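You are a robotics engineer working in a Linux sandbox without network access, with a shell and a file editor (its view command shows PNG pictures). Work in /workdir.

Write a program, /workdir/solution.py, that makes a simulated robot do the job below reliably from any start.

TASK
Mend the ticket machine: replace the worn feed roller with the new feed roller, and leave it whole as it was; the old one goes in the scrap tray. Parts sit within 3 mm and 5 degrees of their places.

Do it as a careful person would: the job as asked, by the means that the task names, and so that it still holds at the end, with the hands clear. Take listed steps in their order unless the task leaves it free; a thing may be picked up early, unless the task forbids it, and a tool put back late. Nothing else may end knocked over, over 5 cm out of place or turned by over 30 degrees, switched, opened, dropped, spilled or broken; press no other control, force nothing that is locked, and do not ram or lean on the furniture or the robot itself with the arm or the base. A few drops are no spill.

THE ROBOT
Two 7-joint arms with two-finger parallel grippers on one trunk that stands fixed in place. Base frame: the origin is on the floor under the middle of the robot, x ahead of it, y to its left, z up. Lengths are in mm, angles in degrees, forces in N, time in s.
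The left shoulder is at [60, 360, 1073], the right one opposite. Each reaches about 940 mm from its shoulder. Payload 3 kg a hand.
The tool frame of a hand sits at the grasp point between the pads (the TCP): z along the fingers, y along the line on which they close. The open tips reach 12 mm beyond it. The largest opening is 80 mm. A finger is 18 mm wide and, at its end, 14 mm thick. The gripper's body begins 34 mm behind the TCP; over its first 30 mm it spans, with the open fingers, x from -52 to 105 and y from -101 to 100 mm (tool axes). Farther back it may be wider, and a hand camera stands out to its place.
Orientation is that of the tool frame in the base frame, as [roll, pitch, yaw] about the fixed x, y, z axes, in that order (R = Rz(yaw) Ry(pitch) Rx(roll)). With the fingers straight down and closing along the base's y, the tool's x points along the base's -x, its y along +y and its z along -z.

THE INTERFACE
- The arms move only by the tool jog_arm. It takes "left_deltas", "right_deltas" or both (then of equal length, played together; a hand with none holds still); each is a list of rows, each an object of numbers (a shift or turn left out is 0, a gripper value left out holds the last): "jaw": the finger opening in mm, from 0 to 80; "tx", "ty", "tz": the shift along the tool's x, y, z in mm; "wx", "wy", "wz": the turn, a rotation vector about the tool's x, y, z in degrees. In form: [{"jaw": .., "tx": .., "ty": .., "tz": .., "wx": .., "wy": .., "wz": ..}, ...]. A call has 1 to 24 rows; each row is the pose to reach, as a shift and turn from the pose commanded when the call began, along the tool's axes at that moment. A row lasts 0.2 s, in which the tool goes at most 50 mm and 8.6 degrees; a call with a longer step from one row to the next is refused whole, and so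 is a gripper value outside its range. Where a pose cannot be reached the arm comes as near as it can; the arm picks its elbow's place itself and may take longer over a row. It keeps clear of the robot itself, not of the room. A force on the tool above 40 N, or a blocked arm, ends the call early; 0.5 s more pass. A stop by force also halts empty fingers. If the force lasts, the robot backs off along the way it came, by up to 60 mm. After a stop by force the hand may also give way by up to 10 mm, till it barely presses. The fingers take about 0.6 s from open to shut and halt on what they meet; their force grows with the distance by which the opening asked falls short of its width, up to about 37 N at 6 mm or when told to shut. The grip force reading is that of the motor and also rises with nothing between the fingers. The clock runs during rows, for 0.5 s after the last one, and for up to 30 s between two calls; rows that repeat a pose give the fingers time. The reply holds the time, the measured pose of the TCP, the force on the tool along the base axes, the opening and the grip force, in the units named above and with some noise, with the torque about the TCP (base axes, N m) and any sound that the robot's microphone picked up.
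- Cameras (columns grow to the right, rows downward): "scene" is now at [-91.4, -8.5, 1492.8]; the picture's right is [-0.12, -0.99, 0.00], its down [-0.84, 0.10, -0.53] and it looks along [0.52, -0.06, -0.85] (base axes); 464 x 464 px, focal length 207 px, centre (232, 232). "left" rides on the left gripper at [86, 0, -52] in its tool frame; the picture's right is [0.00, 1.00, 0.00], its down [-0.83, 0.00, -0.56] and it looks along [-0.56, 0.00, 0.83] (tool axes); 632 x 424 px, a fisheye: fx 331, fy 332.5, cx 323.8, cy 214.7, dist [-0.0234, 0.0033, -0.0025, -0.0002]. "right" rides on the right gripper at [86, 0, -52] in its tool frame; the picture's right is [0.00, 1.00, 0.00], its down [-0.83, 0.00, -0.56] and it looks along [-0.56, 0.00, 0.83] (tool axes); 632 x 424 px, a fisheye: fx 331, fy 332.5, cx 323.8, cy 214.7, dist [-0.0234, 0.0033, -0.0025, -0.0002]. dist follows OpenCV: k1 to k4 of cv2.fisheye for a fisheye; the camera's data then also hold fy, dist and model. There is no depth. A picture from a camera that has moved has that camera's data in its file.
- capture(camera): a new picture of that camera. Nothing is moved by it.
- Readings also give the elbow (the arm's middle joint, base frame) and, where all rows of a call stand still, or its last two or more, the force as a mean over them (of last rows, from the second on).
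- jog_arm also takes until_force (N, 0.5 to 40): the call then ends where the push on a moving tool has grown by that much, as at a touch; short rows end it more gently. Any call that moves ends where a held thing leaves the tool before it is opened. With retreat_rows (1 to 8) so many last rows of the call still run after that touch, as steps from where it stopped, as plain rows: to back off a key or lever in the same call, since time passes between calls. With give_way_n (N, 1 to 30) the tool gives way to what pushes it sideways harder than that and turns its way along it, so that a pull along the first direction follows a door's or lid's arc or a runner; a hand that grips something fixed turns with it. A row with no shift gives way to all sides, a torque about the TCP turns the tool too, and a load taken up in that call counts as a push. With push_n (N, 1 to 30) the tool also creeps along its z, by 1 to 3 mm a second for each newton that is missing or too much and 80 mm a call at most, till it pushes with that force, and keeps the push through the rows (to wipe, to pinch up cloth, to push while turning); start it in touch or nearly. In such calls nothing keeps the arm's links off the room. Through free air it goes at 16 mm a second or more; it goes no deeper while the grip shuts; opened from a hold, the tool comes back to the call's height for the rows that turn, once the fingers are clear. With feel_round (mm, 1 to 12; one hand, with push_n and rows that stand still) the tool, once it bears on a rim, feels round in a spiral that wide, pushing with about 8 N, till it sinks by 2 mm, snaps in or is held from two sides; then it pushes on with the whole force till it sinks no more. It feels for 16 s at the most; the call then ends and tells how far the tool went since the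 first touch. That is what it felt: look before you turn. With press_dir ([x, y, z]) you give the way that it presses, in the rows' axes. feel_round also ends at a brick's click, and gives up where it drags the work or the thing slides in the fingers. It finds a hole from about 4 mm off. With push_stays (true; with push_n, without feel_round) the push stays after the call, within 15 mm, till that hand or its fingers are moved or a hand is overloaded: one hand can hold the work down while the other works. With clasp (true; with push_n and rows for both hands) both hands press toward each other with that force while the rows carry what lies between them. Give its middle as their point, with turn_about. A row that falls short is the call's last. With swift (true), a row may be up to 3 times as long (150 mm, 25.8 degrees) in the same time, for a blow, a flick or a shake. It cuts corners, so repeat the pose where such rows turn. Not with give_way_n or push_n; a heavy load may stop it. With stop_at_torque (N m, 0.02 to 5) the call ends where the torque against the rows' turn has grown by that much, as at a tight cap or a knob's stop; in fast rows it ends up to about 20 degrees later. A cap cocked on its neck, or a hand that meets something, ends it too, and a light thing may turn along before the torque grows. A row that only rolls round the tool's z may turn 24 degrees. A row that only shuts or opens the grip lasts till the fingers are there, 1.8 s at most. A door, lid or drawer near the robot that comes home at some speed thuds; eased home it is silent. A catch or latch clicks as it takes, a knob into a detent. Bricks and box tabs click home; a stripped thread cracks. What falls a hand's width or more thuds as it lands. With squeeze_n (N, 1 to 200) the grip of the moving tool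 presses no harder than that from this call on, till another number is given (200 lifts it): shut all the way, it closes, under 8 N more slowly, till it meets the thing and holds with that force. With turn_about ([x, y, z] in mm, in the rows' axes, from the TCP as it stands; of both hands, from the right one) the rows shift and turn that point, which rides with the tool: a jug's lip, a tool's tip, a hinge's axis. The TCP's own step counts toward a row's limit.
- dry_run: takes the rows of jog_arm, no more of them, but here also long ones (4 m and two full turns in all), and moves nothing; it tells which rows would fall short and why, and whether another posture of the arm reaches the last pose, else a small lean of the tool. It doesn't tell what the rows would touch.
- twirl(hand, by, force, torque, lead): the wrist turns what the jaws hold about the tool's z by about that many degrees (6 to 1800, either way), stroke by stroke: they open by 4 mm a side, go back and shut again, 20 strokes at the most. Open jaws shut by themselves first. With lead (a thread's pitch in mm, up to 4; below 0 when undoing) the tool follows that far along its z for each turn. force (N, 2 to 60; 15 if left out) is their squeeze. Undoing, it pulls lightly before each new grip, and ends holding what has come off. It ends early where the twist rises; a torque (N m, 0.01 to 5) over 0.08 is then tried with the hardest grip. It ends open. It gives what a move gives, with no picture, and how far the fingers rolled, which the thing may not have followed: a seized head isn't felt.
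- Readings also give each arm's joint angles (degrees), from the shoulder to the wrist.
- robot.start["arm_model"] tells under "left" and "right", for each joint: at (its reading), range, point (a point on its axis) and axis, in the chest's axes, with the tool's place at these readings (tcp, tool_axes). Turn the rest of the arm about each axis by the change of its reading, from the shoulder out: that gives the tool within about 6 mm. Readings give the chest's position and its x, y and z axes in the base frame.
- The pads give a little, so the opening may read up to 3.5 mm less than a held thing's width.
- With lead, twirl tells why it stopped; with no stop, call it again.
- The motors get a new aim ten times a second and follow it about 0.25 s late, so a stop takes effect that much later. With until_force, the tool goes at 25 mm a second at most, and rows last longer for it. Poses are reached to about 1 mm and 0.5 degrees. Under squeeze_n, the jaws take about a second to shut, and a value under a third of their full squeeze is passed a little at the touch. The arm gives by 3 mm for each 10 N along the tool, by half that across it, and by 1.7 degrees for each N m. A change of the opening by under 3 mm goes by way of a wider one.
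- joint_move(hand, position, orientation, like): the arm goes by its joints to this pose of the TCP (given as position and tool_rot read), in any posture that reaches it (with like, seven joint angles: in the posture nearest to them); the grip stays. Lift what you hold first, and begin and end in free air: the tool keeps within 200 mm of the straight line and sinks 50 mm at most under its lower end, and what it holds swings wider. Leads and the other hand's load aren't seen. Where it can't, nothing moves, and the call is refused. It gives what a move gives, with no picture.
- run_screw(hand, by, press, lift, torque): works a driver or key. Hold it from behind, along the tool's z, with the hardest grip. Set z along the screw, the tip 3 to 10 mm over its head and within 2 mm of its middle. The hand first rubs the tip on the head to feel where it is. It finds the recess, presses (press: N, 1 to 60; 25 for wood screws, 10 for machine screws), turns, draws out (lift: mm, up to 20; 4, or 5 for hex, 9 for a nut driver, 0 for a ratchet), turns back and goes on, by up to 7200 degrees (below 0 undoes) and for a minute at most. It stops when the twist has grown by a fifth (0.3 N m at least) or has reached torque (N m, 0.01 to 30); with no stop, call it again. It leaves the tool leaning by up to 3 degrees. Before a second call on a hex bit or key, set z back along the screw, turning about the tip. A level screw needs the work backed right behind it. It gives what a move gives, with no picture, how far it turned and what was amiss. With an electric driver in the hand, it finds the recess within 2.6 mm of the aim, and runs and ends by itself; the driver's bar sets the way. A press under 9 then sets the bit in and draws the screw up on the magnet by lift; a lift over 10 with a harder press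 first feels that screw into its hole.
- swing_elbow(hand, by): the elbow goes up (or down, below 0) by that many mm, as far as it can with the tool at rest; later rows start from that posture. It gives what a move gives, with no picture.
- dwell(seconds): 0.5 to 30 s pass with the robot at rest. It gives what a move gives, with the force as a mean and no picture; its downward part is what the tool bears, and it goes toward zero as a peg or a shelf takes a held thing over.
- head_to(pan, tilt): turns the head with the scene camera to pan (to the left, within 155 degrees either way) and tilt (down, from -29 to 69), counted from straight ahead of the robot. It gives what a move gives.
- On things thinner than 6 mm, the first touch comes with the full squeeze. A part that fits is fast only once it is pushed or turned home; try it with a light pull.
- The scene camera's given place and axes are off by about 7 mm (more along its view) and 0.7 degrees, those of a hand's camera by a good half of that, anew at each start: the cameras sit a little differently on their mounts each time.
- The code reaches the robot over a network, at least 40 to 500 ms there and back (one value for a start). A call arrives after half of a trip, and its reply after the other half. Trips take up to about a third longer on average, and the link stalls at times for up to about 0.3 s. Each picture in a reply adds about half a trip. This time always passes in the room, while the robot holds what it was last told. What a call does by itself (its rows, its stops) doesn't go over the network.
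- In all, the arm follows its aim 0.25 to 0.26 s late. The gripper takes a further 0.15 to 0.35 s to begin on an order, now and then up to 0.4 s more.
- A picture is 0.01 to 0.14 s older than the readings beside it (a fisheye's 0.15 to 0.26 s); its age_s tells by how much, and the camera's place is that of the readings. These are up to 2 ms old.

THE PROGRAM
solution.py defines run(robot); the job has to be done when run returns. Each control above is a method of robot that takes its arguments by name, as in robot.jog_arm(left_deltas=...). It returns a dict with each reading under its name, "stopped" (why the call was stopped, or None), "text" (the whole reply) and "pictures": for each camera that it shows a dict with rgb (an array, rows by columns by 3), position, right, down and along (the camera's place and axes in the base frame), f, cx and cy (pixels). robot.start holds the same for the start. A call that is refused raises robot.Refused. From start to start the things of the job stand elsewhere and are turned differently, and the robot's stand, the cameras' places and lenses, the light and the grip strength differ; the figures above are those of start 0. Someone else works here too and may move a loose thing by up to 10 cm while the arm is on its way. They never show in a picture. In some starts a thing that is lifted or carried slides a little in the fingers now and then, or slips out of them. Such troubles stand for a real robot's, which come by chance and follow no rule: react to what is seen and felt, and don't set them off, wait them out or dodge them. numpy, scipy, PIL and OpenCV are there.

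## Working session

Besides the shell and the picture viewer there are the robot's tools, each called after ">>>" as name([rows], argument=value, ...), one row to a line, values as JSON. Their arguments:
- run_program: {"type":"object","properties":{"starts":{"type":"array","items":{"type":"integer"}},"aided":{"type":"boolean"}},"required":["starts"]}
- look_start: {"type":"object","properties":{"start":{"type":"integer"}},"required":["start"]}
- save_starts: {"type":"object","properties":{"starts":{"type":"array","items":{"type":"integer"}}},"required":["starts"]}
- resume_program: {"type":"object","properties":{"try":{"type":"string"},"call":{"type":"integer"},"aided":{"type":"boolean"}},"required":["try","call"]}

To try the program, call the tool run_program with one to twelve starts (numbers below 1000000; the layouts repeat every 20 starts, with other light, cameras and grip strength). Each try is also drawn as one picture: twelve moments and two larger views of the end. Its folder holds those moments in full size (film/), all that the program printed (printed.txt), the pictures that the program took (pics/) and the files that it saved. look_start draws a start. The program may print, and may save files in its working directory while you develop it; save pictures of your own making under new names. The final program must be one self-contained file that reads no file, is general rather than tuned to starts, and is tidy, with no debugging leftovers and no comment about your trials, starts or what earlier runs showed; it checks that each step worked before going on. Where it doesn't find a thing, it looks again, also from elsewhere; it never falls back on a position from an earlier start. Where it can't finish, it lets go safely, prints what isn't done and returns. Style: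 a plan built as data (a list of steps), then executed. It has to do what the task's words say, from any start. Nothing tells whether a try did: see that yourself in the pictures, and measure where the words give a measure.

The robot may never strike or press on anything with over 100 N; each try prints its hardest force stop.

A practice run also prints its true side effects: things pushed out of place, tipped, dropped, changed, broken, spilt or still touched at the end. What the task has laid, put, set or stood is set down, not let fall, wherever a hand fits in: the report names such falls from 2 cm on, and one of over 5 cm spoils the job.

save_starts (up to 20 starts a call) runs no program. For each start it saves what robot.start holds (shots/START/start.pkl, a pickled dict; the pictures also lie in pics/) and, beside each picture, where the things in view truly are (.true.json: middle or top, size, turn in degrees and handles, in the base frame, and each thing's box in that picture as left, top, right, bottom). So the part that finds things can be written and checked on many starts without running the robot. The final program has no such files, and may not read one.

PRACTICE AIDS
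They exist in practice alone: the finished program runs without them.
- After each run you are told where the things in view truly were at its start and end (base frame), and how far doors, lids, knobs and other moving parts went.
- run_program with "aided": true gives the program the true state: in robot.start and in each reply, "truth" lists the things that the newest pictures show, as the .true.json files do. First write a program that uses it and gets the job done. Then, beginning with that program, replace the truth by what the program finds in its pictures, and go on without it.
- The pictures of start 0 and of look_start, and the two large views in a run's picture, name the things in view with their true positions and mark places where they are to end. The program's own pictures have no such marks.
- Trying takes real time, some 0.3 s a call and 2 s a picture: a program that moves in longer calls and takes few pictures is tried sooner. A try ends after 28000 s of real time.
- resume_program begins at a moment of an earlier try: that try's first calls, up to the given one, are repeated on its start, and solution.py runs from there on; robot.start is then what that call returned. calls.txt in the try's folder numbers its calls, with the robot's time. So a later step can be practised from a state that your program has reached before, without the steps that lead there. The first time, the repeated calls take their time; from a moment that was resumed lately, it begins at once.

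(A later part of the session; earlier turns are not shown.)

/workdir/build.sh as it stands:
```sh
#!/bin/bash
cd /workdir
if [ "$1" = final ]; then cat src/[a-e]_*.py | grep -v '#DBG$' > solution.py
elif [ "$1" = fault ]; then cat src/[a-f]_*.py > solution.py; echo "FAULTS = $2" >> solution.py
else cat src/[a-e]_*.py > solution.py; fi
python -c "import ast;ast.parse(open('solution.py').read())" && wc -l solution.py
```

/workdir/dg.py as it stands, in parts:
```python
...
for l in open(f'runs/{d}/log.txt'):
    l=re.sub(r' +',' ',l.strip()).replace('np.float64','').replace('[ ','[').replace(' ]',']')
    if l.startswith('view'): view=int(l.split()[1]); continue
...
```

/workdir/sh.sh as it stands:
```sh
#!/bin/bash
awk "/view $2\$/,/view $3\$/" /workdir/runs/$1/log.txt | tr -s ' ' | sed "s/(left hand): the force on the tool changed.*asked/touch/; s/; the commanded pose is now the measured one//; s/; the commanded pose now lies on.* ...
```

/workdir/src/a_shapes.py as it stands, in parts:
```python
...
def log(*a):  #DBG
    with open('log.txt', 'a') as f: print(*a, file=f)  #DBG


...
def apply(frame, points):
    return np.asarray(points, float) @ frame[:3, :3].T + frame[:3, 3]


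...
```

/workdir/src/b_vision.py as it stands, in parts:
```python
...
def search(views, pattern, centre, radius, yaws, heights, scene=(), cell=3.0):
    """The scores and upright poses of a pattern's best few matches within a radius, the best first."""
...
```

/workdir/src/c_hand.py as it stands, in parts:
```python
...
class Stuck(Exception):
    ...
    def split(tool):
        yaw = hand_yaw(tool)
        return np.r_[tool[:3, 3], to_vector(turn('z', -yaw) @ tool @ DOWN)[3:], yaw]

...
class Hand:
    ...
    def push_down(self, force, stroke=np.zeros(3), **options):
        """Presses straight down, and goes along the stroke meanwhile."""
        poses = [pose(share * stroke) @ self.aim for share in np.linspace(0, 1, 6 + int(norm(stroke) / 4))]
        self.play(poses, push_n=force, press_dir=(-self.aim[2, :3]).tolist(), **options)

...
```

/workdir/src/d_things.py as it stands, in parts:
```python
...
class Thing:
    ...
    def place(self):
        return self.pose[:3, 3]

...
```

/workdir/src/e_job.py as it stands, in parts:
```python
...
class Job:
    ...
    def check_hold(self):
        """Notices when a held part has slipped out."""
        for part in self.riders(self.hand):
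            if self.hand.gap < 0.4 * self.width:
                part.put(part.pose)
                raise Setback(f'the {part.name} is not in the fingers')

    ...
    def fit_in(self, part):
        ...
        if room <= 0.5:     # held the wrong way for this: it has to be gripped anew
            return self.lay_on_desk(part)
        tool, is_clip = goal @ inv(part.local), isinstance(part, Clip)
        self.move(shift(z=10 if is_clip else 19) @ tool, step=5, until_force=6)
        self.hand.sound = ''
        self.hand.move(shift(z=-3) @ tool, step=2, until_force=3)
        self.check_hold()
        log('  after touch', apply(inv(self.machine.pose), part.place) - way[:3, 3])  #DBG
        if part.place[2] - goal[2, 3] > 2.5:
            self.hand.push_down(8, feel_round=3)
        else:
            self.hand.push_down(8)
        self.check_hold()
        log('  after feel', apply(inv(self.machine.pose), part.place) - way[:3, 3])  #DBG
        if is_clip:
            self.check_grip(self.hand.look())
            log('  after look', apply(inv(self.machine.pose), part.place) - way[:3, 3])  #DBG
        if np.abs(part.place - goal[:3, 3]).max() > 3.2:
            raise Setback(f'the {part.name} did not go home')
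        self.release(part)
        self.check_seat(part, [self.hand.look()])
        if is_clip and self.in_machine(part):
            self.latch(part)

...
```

```bash
cd /workdir && python - <<'E'
p='src/e_job.py'; s=open(p).read()
old=s[s.index("        if part.place[2] - goal[2, 3] > 2.5:\n"):s.index("        log('  after feel'")]
new='''        self.hand.push_down(8)
        self.check_hold()
        log('  after push', apply(inv(self.machine.pose), part.place) - way[:3, 3])  #DBG
        if part.place[2] - goal[2, 3] > 2.5:
            self.hand.push_down(8, feel_round=3)
            self.check_hold()
'''
print(old); s=s.replace(old,new); open(p,'w').write(s)
E
./build.sh
cat > t25.py <<'E'
import glob,re,sys
for r in sorted(glob.glob(f'runs/{sys.argv[1]}_*/log.txt')):
    step=''; out=[]; t=0; cur=''
    for l in open(r).read().split('\n'):
        if l and not l.startswith(' '): step=l
        m=re.search(r' t ([\d.]+) at',l)
        if m: dt=float(m.group(1))-t; t=float(m.group(1)); last=l
        if l.startswith('  after'):
            a=[float(x) for x in l.split('[')[1].strip(']').split()]
            if 'touch' in l: a0=a; cur=f"{'R' if 'roller' in step else 'c'} {a[2]:.0f}"
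            if 'push' in l: cur+=f">{a[2]:.0f}"+('s' if 'snap' in last else '')
            if 'feel' in l:
                if 'feel_round' in last: cur+=f"*{a[2]:.0f}{'s' if last.endswith('snap') else ''} {dt:.0f}s"
                out.append(cur+f" d{((a[0]-a0[0])**2+(a[1]-a0[1])**2)**.5:.0f}")
        if l.startswith('  ! pressed') or l.startswith('  ! setback'): out.append(l[2:50])
        if 'passed its limit' in l: out.append('FORCE')
    print(r[5:-8], ' | '.join(out))
E
```

```text
        if part.place[2] - goal[2, 3] > 2.5:
            self.hand.push_down(8, feel_round=3)
        else:
            self.hand.push_down(8)
        self.check_hold()

1350 solution.py
```

>>> run_program(starts=[213,106,110,42,47,51,215,27], aided=true)

```text
start 213: the program ran to its end; ended at 259 s after 115 calls; force stops 0; side effects: none; picture: runs/033_start213/film.png
truly, at the start (base frame, mm): ticket machine middle [548.0, -10.0, 824.0], turned -89.0 degrees; new feed roller middle [512.0, 104.0, 799.0], turned -90.0 degrees; bearing clip middle [512.0, 39.0, 846.0], turned -89.0 degrees; bearing clip middle [515.0, -60.0, 846.0], turned -89.0 degrees; worn feed roller middle [513.0, -6.0, 831.0], turned 1.0 degrees; kiosk scrap top [519.0, 220.0, 784.0], turned -83.0 degrees; parcel scale tare button middle [676.0, -50.0, 844.0], slid to -0.0 (shut 0.0, open 2.0); scrap tray middle [519.0, 220.0, 791.0], turned -83.0 degrees; rubber stamp middle [760.0, -260.0, 909.0], turned -80.0 degrees; parcel scale middle [795.0, 10.0, 970.0], turned -90.0 degrees; ink pad middle [780.0, -400.0, 878.0], turned -90.0 degrees
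truly, at the end (base frame, mm): ticket machine middle [547.0, -9.0, 824.0], turned -88.0 degrees; new feed roller middle [513.0, -5.0, 831.0], turned -178.0 degrees; bearing clip middle [511.0, 39.0, 846.0], turned -88.0 degrees; bearing clip middle [514.0, -60.0, 846.0], turned -88.0 degrees; worn feed roller middle [518.0, 219.0, 792.0], turned 97.0 degrees; kiosk scrap top [519.0, 220.0, 784.0], turned -83.0 degrees; scrap tray middle [519.0, 220.0, 791.0], turned -83.0 degrees; parcel scale tare button middle [676.0, -50.0, 844.0], slid to -0.0 (shut 0.0, open 2.0); parcel scale middle [795.0, 10.0, 970.0], turned -90.0 degrees; marker pen middle [700.0, -570.0, 879.0], turned -20.0 degrees
truly, parts that move: parcel scale tare button slides from 0 (shut) to 2 (open) mm: -0 at the start, -0 to -0 on the way, -0 at the end
Done: the new roller is clipped in, and the worn one is in the scrap tray.

start 106: the program ran to its end; ended at 256 s after 121 calls; force stops 0; side effects: none; picture: runs/033_start106/film.png
truly, at the start (base frame, mm): ticket machine middle [475.0, -166.0, 824.0], turned -92.0 degrees; new feed roller middle [462.0, -46.0, 799.0], turned -90.0 degrees; bearing clip middle [442.0, -115.0, 846.0], turned -92.0 degrees; bearing clip middle [438.0, -214.0, 846.0], turned -92.0 degrees; worn feed roller middle [440.0, -159.0, 831.0], turned -2.0 degrees; kiosk scrap top [475.0, 47.0, 784.0], turned -78.0 degrees; rubber stamp middle [710.0, -410.0, 909.0], turned -80.0 degrees; parcel scale tare button middle [626.0, -200.0, 844.0], slid to -0.0 (shut 0.0, open 2.0); scrap tray middle [475.0, 47.0, 791.0], turned -78.0 degrees; parcel scale middle [745.0, -140.0, 970.0], turned -90.0 degrees; ink pad middle [730.0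, -550.0, 878.0], turned -90.0 degrees
truly, at the end (base frame, mm): ticket machine middle [474.0, -166.0, 824.0], turned -93.0 degrees; new feed roller middle [440.0, -159.0, 831.0], turned 177.0 degrees; bearing clip middle [441.0, -115.0, 846.0], turned -93.0 degrees; bearing clip middle [436.0, -213.0, 846.0], turned -93.0 degrees; worn feed roller middle [476.0, 46.0, 793.0], turned -78.0 degrees; kiosk scrap top [475.0, 47.0, 784.0], turned -78.0 degrees; scrap tray middle [475.0, 47.0, 791.0], turned -78.0 degrees; parcel scale tare button middle [626.0, -200.0, 844.0], slid to -0.0 (shut 0.0, open 2.0); parcel scale middle [745.0, -140.0, 970.0], turned -90.0 degrees; rubber stamp middle [710.0, -410.0, 909.0], turned -80.0 degrees; ink pad middle [730.0, -550.0, 878.0], turned -90.0 degrees; marker pen middle [650.0, -720.0, 879.0], turned -20.0 degrees
truly, parts that move: parcel scale tare button slides from 0 (shut) to 2 (open) mm: -0 at the start, -0 to -0 on the way, -0 at the end
the gear side clip met something on its way down: trying again
Done: the new roller is clipped in, and the worn one is in the scrap tray.

start 110: the program ran to its end; ended at 234 s after 116 calls; force stops 0; side effects: none; picture: runs/033_start110/film.png
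truly, at the start (base frame, mm): ticket machine middle [529.0, 38.0, 824.0], turned -92.0 degrees; new feed roller middle [512.0, 154.0, 799.0], turned -90.0 degrees; bearing clip middle [496.0, 89.0, 846.0], turned -92.0 degrees; bearing clip middle [492.0, -10.0, 846.0], turned -92.0 degrees; worn feed roller middle [494.0, 45.0, 831.0], turned -164.0 degrees; kiosk scrap top [488.0, 235.0, 784.0], turned -100.0 degrees; rubber stamp middle [760.0, -210.0, 909.0], turned -80.0 degrees; parcel scale tare button middle [676.0, 0.0, 844.0], slid to -0.0 (shut 0.0, open 2.0); parcel scale middle [795.0, 60.0, 970.0], turned -90.0 degrees; scrap tray middle [488.0, 235.0, 791.0], turned -100.0 degrees; ink pad middle [780.0, -350.0, 878.0], turned -90.0 degrees
truly, at the end (base frame, mm): ticket machine middle [528.0, 39.0, 824.0], turned -92.0 degrees; new feed roller middle [494.0, 46.0, 831.0], turned 178.0 degrees; bearing clip middle [495.0, 89.0, 846.0], turned -92.0 degrees; bearing clip middle [491.0, -9.0, 846.0], turned -92.0 degrees; worn feed roller middle [488.0, 233.0, 793.0], turned -100.0 degrees; kiosk scrap top [488.0, 235.0, 784.0], turned -100.0 degrees; scrap tray middle [488.0, 235.0, 791.0], turned -100.0 degrees; parcel scale tare button middle [676.0, 0.0, 844.0], slid to -0.0 (shut 0.0, open 2.0); marker pen middle [700.0, -520.0, 879.0], turned -20.0 degrees; parcel scale middle [795.0, 60.0, 970.0], turned -90.0 degrees
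truly, parts that move: parcel scale tare button slides from 0 (shut) to 2 (open) mm: -0 at the start, -0 to -0 on the way, -0 at the end
Done: the new roller is clipped in, and the worn one is in the scrap tray.

start 42: the program ran to its end; ended at 243 s after 114 calls; force stops 0; side effects: none; picture: runs/033_start42/film.png
truly, at the start (base frame, mm): ticket machine middle [462.0, -110.0, 824.0], turned -87.0 degrees; new feed roller middle [462.0, 4.0, 799.0], turned -90.0 degrees; bearing clip middle [425.0, -62.0, 846.0], turned -87.0 degrees; bearing clip middle [430.0, -161.0, 846.0], turned -87.0 degrees; worn feed roller middle [426.0, -107.0, 831.0], turned 3.0 degrees; kiosk scrap top [482.0, 106.0, 784.0], turned -97.0 degrees; rubber stamp middle [710.0, -360.0, 909.0], turned -80.0 degrees; ink pad middle [730.0, -500.0, 878.0], turned -90.0 degrees; scrap tray middle [482.0, 106.0, 791.0], turned -97.0 degrees; parcel scale tare button middle [626.0, -150.0, 844.0], slid to -0.0 (shut 0.0, open 2.0); parcel scale middle [745.0, -90.0, 970.0], turned -90.0 degrees; marker pen middle [650.0, -670.0, 879.0], turned -20.0 degrees
truly, at the end (base frame, mm): ticket machine middle [461.0, -110.0, 824.0], turned -87.0 degrees; new feed roller middle [426.0, -106.0, 831.0], turned -177.0 degrees; bearing clip middle [424.0, -62.0, 846.0], turned -87.0 degrees; bearing clip middle [429.0, -161.0, 846.0], turned -88.0 degrees; worn feed roller middle [483.0, 107.0, 793.0], turned 83.0 degrees; kiosk scrap top [482.0, 107.0, 784.0], turned -97.0 degrees; scrap tray middle [482.0, 107.0, 791.0], turned -97.0 degrees; parcel scale tare button middle [626.0, -150.0, 844.0], slid to -0.0 (shut 0.0, open 2.0); parcel scale middle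 [745.0, -90.0, 970.0], turned -90.0 degrees; marker pen middle [650.0, -670.0, 879.0], turned -20.0 degrees; ink pad middle [730.0, -500.0, 878.0], turned -90.0 degrees; rubber stamp middle [710.0, -360.0, 909.0], turned -80.0 degrees
truly, parts that move: parcel scale tare button slides from 0 (shut) to 2 (open) mm: -0 at the start, -0 to -0 on the way, -0 at the end
Done: the new roller is clipped in, and the worn one is in the scrap tray.

start 47: the program ran to its end; ended at 275 s after 125 calls; force stops 0; side effects: none; picture: runs/033_start47/film.png
truly, at the start (base frame, mm): ticket machine middle [469.0, -179.0, 824.0], turned -93.0 degrees; new feed roller middle [462.0, -46.0, 799.0], turned -90.0 degrees; bearing clip middle [437.0, -128.0, 846.0], turned -93.0 degrees; bearing clip middle [432.0, -226.0, 846.0], turned -93.0 degrees; worn feed roller middle [434.0, -172.0, 831.0], turned -3.0 degrees; kiosk scrap top [528.0, 59.0, 784.0], turned -79.0 degrees; scrap tray middle [528.0, 59.0, 791.0], turned -79.0 degrees; parcel scale tare button middle [626.0, -200.0, 844.0], slid to -0.0 (shut 0.0, open 2.0); rubber stamp middle [710.0, -410.0, 909.0], turned -80.0 degrees; parcel scale middle [745.0, -140.0, 970.0], turned -90.0 degrees
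truly, at the end (base frame, mm): ticket machine middle [469.0, -179.0, 824.0], turned -93.0 degrees; new feed roller middle [435.0, -171.0, 831.0], turned 177.0 degrees; bearing clip middle [437.0, -127.0, 846.0], turned -94.0 degrees; bearing clip middle [431.0, -226.0, 846.0], turned -94.0 degrees; worn feed roller middle [528.0, 59.0, 793.0], turned -79.0 degrees; kiosk scrap top [528.0, 59.0, 784.0], turned -79.0 degrees; scrap tray middle [528.0, 59.0, 791.0], turned -79.0 degrees; parcel scale middle [745.0, -140.0, 970.0], turned -90.0 degrees; parcel scale tare button middle [626.0, -200.0, 844.0], slid to -0.0 (shut 0.0, open 2.0); rubber stamp middle [710.0, -410.0, 909.0], turned -80.0 degrees; ink pad middle [730.0, -550.0, 878.0], turned -90.0 degrees; marker pen middle [650.0, -720.0, 879.0], turned -20.0 degrees
truly, parts that move: parcel scale tare button slides from 0 (shut) to 2 (open) mm: -0 at the start, -0 to -0 on the way, -0 at the end
the gear side clip did not go home: trying again
Done: the new roller is clipped in, and the worn one is in the scrap tray.

start 51: the program ran to its end; ended at 243 s after 116 calls; force stops 0; side effects: none; picture: runs/033_start51/film.png
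truly, at the start (base frame, mm): ticket machine middle [458.0, -8.0, 824.0], turned -98.0 degrees; new feed roller middle [462.0, 104.0, 799.0], turned -90.0 degrees; bearing clip middle [430.0, 45.0, 846.0], turned -98.0 degrees; bearing clip middle [417.0, -53.0, 846.0], turned -98.0 degrees; worn feed roller middle [424.0, 2.0, 831.0], turned -8.0 degrees; kiosk scrap top [455.0, 215.0, 784.0], turned -83.0 degrees; parcel scale tare button middle [626.0, -50.0, 844.0], slid to -0.0 (shut 0.0, open 2.0); scrap tray middle [455.0, 215.0, 791.0], turned -83.0 degrees; rubber stamp middle [710.0, -260.0, 909.0], turned -80.0 degrees; parcel scale middle [745.0, 10.0, 970.0], turned -90.0 degrees; ink pad middle [730.0, -400.0, 878.0], turned -90.0 degrees
truly, at the end (base frame, mm): ticket machine middle [457.0, -8.0, 824.0], turned -98.0 degrees; new feed roller middle [423.0, 3.0, 831.0], turned -8.0 degrees; bearing clip middle [429.0, 46.0, 846.0], turned -99.0 degrees; bearing clip middle [416.0, -52.0, 846.0], turned -98.0 degrees; worn feed roller middle [455.0, 215.0, 792.0], turned 97.0 degrees; kiosk scrap top [455.0, 215.0, 784.0], turned -83.0 degrees; scrap tray middle [455.0, 215.0, 791.0], turned -83.0 degrees; marker pen middle [650.0, -570.0, 879.0], turned -20.0 degrees; parcel scale tare button middle [626.0, -50.0, 844.0], slid to -0.0 (shut 0.0, open 2.0); parcel scale middle [745.0, 10.0, 970.0], turned -90.0 degrees; ink pad middle [730.0, -400.0, 878.0], turned -90.0 degrees
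truly, parts that move: parcel scale tare button slides from 0 (shut) to 2 (open) mm: -0 at the start, -0 to -0 on the way, -0 at the end
Done: the new roller is clipped in, and the worn one is in the scrap tray.

start 215: the program ran to its end; ended at 267 s after 117 calls; force stops 0; side effects: none; picture: runs/033_start215/film.png
truly, at the start (base frame, mm): ticket machine middle [486.0, -114.0, 824.0], turned -95.0 degrees; new feed roller middle [512.0, 4.0, 799.0], turned -90.0 degrees; bearing clip middle [455.0, -62.0, 846.0], turned -95.0 degrees; bearing clip middle [447.0, -161.0, 846.0], turned -95.0 degrees; worn feed roller middle [451.0, -106.0, 831.0], turned -5.0 degrees; kiosk scrap top [544.0, 118.0, 784.0], turned -77.0 degrees; scrap tray middle [544.0, 118.0, 791.0], turned -77.0 degrees; rubber stamp middle [760.0, -360.0, 909.0], turned -80.0 degrees; ink pad middle [780.0, -500.0, 878.0], turned -90.0 degrees; parcel scale tare button middle [676.0, -150.0, 844.0], slid to -0.0 (shut 0.0, open 2.0); parcel scale middle [795.0, -90.0, 970.0], turned -90.0 degrees; marker pen middle [700.0, -670.0, 879.0], turned -20.0 degrees
truly, at the end (base frame, mm): ticket machine middle [485.0, -114.0, 824.0], turned -95.0 degrees; new feed roller middle [450.0, -107.0, 831.0], turned -4.0 degrees; bearing clip middle [454.0, -62.0, 846.0], turned -95.0 degrees; bearing clip middle [446.0, -160.0, 846.0], turned -94.0 degrees; worn feed roller middle [545.0, 116.0, 793.0], turned -77.0 degrees; kiosk scrap top [545.0, 118.0, 784.0], turned -77.0 degrees; scrap tray middle [545.0, 118.0, 791.0], turned -77.0 degrees; parcel scale middle [795.0, -90.0, 970.0], turned -90.0 degrees; parcel scale tare button middle [676.0, -150.0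, 844.0], slid to -0.0 (shut 0.0, open 2.0); marker pen middle [700.0, -670.0, 879.0], turned -20.0 degrees
truly, parts that move: parcel scale tare button slides from 0 (shut) to 2 (open) mm: -0 at the start, -0 to -0 on the way, -0 at the end
Done: the new roller is clipped in, and the worn one is in the scrap tray.

start 27: the program ran to its end; ended at 262 s after 118 calls; force stops 0; side effects: none; picture: runs/033_start27/film.png
truly, at the start (base frame, mm): ticket machine middle [470.0, -179.0, 824.0], turned -93.0 degrees; new feed roller middle [462.0, -46.0, 799.0], turned -90.0 degrees; bearing clip middle [437.0, -128.0, 846.0], turned -93.0 degrees; bearing clip middle [432.0, -226.0, 846.0], turned -93.0 degrees; worn feed roller middle [434.0, -172.0, 831.0], turned -3.0 degrees; kiosk scrap top [528.0, 59.0, 784.0], turned -79.0 degrees; rubber stamp middle [710.0, -410.0, 909.0], turned -80.0 degrees; scrap tray middle [528.0, 59.0, 791.0], turned -79.0 degrees; ink pad middle [730.0, -550.0, 878.0], turned -90.0 degrees; parcel scale middle [745.0, -140.0, 970.0], turned -90.0 degrees; parcel scale tare button middle [626.0, -200.0, 844.0], slid to -0.0 (shut 0.0, open 2.0); marker pen middle [650.0, -720.0, 879.0], turned -20.0 degrees
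truly, at the end (base frame, mm): ticket machine middle [469.0, -179.0, 824.0], turned -93.0 degrees; new feed roller middle [435.0, -171.0, 831.0], turned 177.0 degrees; bearing clip middle [437.0, -127.0, 846.0], turned -93.0 degrees; bearing clip middle [431.0, -226.0, 846.0], turned -94.0 degrees; worn feed roller middle [528.0, 59.0, 792.0], turned -80.0 degrees; kiosk scrap top [528.0, 59.0, 784.0], turned -79.0 degrees; scrap tray middle [528.0, 59.0, 791.0], turned -79.0 degrees; parcel scale middle [745.0, -140.0, 970.0], turned -90.0 degrees; parcel scale tare button middle [626.0, -200.0, 844.0], slid to -0.0 (shut 0.0, open 2.0); rubber stamp middle [710.0, -410.0, 909.0], turned -80.0 degrees; ink pad middle [730.0, -550.0, 878.0], turned -90.0 degrees; marker pen middle [650.0, -720.0, 879.0], turned -20.0 degrees
truly, parts that move: parcel scale tare button slides from 0 (shut) to 2 (open) mm: -0 at the start, -0 to -0 on the way, -0 at the end
Done: the new roller is clipped in, and the worn one is in the scrap tray.
```

```bash
cd /workdir && python t25.py 033
```

```text
033_start106 ! setback the gear side clip met something on it | R -0>-0 d0 | c 6>5*-0s 4s d2 | c 5>5*-0s 3s d1
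033_start110 R 11>1 d1 | c 6>5*0s 2s d1 | c 6>6*0s 4s d2
033_start213 R 4>-0 d0 | c 6>5*-0s 7s d2 | c 5>-1s d1
033_start215 R -0>-1 d0 | c 6>5*-0s 4s d1 | c 6>6*0s 4s d2
033_start27 R 12>11*-1 6s d2 | c 6>6*-0s 4s d0 | c 8>7*2s 3s d1
033_start42 R -0>-1 d0 | c -0>-0 d0 | c 5>0s d0
033_start47 R 0>-0 d0 | c 6>5*-0s 3s d1 | c 6>5*4 6s d2 | ! setback the gear side clip did not go home | c 5>5*-0s 4s d1
033_start51 R 10>-0 d0 | c 6>6*-0s 4s d2 | c 5>5*-1s 6s d1
```

```bash
cd /workdir && f(){ sed -E "s/'press_dir': \[[^]]*\]//; s/ \(left hand\)//; s/; the commanded pose.*measured one//; s/; the commanded pose now lies on the row's line, as far along as the tool got//; s/np.float64//g" | cut -c1-240; }; awk '/^take the gear/{f=1} /^take the far/{f=0} f' runs/033_start106/log.txt | grep -v "view" | f | tail -n +8; echo; awk '/^put the gear/{f=1} /^see that/{f=0} f' runs/033_start47/log.txt | grep -v view | f | tail -n +9 | head -24; echo;  awk '/^put the gear/{f=1} /^see that/{f=0} f' runs/033_start27/log.txt | grep -E "held|after|seat" | f
```

```text
   jog 9 None {} t 40.4 at [ 442.3 -115.2  875.9] -92.6 err [-0.    0.44 -0.74 -0.    0.02  0.02] F [-0.5, 0.2, 0.3] gap 32.6  pop
  measure 0.88 change [-1.33  0.01  0.48  0.08  0.53 -0.06] held gear side clip [ 442.  -116.   870.7] yaw -2.4 lean 1 TRUE off [-0.  -1.  -0.3] yaw -92.0 tilt 0
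  free place [411.49 139.73 780.24] 70.8801805866774 257.4024086911387
  roomiest 0.6 3.3 (0, -90, ((0.1735915122142383), (48.8), None, None))
   jog 17 None {} t 46.0 at [411.9 139.3 818.8] -90.0 err [-1.25  0.14  1.76  0.3  -0.2   0.  ] F [-1.2, 0.1, 0.1] gap 32.6  
  measure 1.0 change [ 0.49 -0.02 -0.35 -0.21 -0.3   0.18] held gear side clip [411.6 138.9 813.9] yaw -0.0 lean 0 TRUE off [-0.4 -0.1 -0.1] yaw -90.0 tilt 0
   jog 5 None {'until_force': 3} t 47.8 at [411.2 139.7 806.3] -90.0 err [-0.33 -0.6  -6.08 -0.01 -0.29  0.18] F [-0.7, 1.0, 0.9] gap 32.0 stopped in row 5: the force on the tool changed by as much as was asked 
  down 11.1
  ! setback the gear side clip met something on its way down
   jog 6 None {} t 49.6 at [411.  140.3 826.1] -90.0 err [ 0.6 -0.2  0.2  0.   0.1 -0. ] F [-0.2, -0.2, 0.7] gap 32.0  
  free place [511.49 163.73 780.24] 72.99315036357864 200.0
  roomiest 0.9 2.9 (0, -90, ((0.07247355765816718), (48.8), None, None))
   jog 9 None {} t 52.8 at [512.3 164.9 820.8] -90.0 err [ 0.81  0.54 -0.62 -0.1   0.   -0.  ] F [0.7, -0.4, -0.9] gap 32.0  
  measure 1.0 change [-0.18 -0.15 11.72  0.04  1.14 -0.08] held gear side clip [511.9 164.5 804.2] yaw 0.1 lean 1 TRUE off [-0.1 -0.5 -0.8] yaw -90.0 tilt 0
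   jog 3 None {'until_force': 3} t 54.9 at [511.1 164.3 811.8] -90.1 err [-0.21 -0.8   0.1   0.15 -0.16  0.02] F [-0.5, 0.4, 0.6] gap 32.0  
   jog 16 None {'until_force': 2} t 57.4 at [512.2 164.2 806.6] -90.0 err [-0.4   0.3  -4.7   0.14 -0.16 -0.08] F [-0.6, -0.2, -0.7] gap 32.0 stopped in row 10: the force on the tool changed by as much as was asked 
  down -0.3
   jog 4 48.8 {} t 59.2 at [512.1 164.2 806.6] -90.0 err [ 0.  -0.1  0.  -0.  -0.   0. ] F [-0.8, -0.1, 0.2] gap 49.1  
   jog 5 None {} t 60.8 at [511.4 164.8 846.5] -90.0 err [-0.31 -0.82  0.1  -0.    0.    0.  ] F [-0.4, -1.0, 0.5] gap 49.1  
  measure 1.0 change [ 0.03  0.48 -0.29 -0.18 -0.15 -0.19] gear side clip [511.7 163.9 789.7] yaw -0.1 lean 0 TRUE off [-0.3 -0.1 -0.3] yaw -90.0 tilt 0 

  measure 1.0 change [-0.59 -0.    0.18 -0.11  0.12  0.27] held gear side clip [402.4 130.3 813.5] yaw -0.3 lean 1 TRUE off [-0.6 -0.7 -0.5] yaw -90.0 tilt 0
  roomiest 0.9 2.5 (1, -94, (0, (48.8), None, None))
   jog 17 None {} t 210.3 at [ 439.2 -127.7  882.3] -93.2 err [-0.15  0.49 -1.   -0.08 -0.1  -0.36] F [-0.6, -0.1, 0.3] gap 32.2  
  measure 1.0 change [ 0.25  0.72  6.77  0.12  0.73 -0.2 ] held gear side clip [ 439.  -127.7  870.3] yaw -3.2 lean 1 TRUE off [ 0.  -0.7 -0.7] yaw -93.0 tilt 2
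  measure 0.87 change [-0.31  0.42  0.    0.    0.    0.2 ] ticket machine [ 469.2 -179.1  824.1] yaw -3.5 lean 0 TRUE off [ 0.2 -0.1  0.1] yaw -93.0 tilt 0 
  roomiest 0.1 9.4 (1, -94, (0, (48.8), None, None))
   jog 4 None {'until_force': 6} t 213.2 at [ 438.3 -127.2  868. ] -93.6 err [ 0.18  0.77  0.08  0.23 -0.17  0.04] F [0.1, -0.1, 0.0] gap 32.2  
   jog 8 None {'until_force': 3} t 214.9 at [ 438.5 -127.1  863.6] -93.6 err [ 0.39  0.97 -8.52  0.23 -0.17  0.04] F [0.3, 0.9, 0.8] gap 32.2 stopped in row 5: the force on the tool changed by as much as was asked 
  after touch [0.92 0.26 5.52]
   jog 6 None {'push_n': 8, } t 216.8 at [ 438.8 -127.3  863.4] -93.6 err [-0.18  0.31  0.2  -0.2  -0.2   0.  ] F [-2.0, -0.5, 8.0] gap 32.2  
  after push [1.27 0.03 5.32]
   jog 6 None {'push_n': 8, , 'feel_round': 3} t 222.8 at [ 437.9 -128.7  862. ] -93.5 err [-1.46 -0.81  1.39  0.1   0.8  -0.1 ] F [-4.4, 1.5, 1.1] gap 32.2 stopped in row 6: it sank and bears again, or is held from two sides 
  after feel [ 0.44 -1.25  3.92]
  measure 1.0 change [-0.01  0.07 -0.08 -0.07  0.44 -0.08] held gear side clip [ 437.8 -128.7  850.1] yaw -3.4 lean 1 TRUE off [-0.2 -0.7 -0.9] yaw -94.0 tilt 1
  after look [ 0.52 -1.18  4.  ]
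  ! setback the gear side clip did not go home
   jog 6 None {} t 225.0 at [ 439.8 -128.8  883.6] -93.4 err [ 0.05  1.9  -1.6  -0.3  -0.2  -0.1 ] F [0.7, -1.0, -0.4] gap 32.2  
  roomiest 0.1 9.3 (0, -94, (0, (48.8), None, None))
   jog 4 None {} t 226.5 at [ 438.5 -127.6  888. ] -93.5 err [-0.22  1.06 -0.   -0.14 -0.13 -0.14] F [-0.1, 0.1, -0.4] gap 32.2  
  measure 1.0 change [ 0.04 -0.01 -0.08 -0.01  0.04 -0.12] held gear side clip [ 438.4 -127.8  876.2] yaw -3.3 lean 0 TRUE off [ 0.4 -0.8 -0.8] yaw -93.0 tilt 0
  measure 0.89 change [ 0.01  0.26  0.    0.    0.   -0.14] ticket machine [ 469.2 -178.9  824.1] yaw -3.7 lean 0 TRUE off [0.2 0.1 0.1] yaw -93.0 tilt 0 
  roomiest 0.1 9.2 (0, -94, (0, (48.8), None, None))
   jog 6 None {'until_force': 6} t 229.2 at [ 438.1 -127.1  868.4] -94.0 err [ 0.03  0.48 -0.49 -0.25 -0.09  0.09] F [-0.1, 0.7, 0.0] gap 32.2  
   jog 8 None {'until_force': 3} t 230.9 at [ 437.6 -127.3  863.2] -94.0 err [-0.18 -0.01 -8.29 -0.25  0.01  0.09] F [-0.8, 0.1, 0.4] gap 32.2 stopped in row 5: the force on the tool changed by as much as was asked 

  measure 1.0 change [-1.14  0.05  0.44  0.37  0.69 -0.04] held gear side clip [402.2 130.2 814.2] yaw -0.2 lean 0 TRUE off [-0.8 -0.8 -0.8] yaw -90.0 tilt 0
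  measure 0.84 change [ 0.51  0.41 -0.5   0.14  0.9   0.16] held gear side clip [ 438.5 -127.1  877. ] yaw -3.6 lean 1 TRUE off [ 0.5 -0.1  0. ] yaw -94.0 tilt 0
  after touch [0.83 0.07 7.53]
  after push [ 0.97 -0.63  7.33]
   jog 6 None {'push_n': 8, , 'feel_round': 3} t 225.2 at [ 436.9 -127.3  852.7] -93.4 err [ 0.45 -1.58  5.67 -0.1   0.3  -0.1 ] F [0.1, -1.4, -0.4] gap 32.7 stopped in row 6: it sank and bears again, or is held from two sides snap
  after feel [-0.54 -0.3   1.63]
  measure 0.9 change [-0.12 -0.03  2.03 -0.28 -1.67  0.11] held gear side clip [ 436.9 -127.7  846.1] yaw -3.6 lean 1 TRUE off [-0.1 -0.7  0.1] yaw -93.0 tilt 1
  after look [-0.52 -0.6  -0.4 ]
  seat 0.97 [-0.14 -1.15 -1.09  0.26  0.04  0.05] gear side clip [ 437.1 -127.1  846.5] yaw -3.5 lean 0 TRUE off [ 0.1 -0.1  0.5] yaw -93.0 tilt 0
```

```bash
cd /workdir && ./build.sh final && awk 'length>120' solution.py; grep -nE "[^.]log\(|pickle|open\(|DBG|truth|FAULT" solution.py; cp solution.py final_034.py
```

```text
1308 solution.py
```

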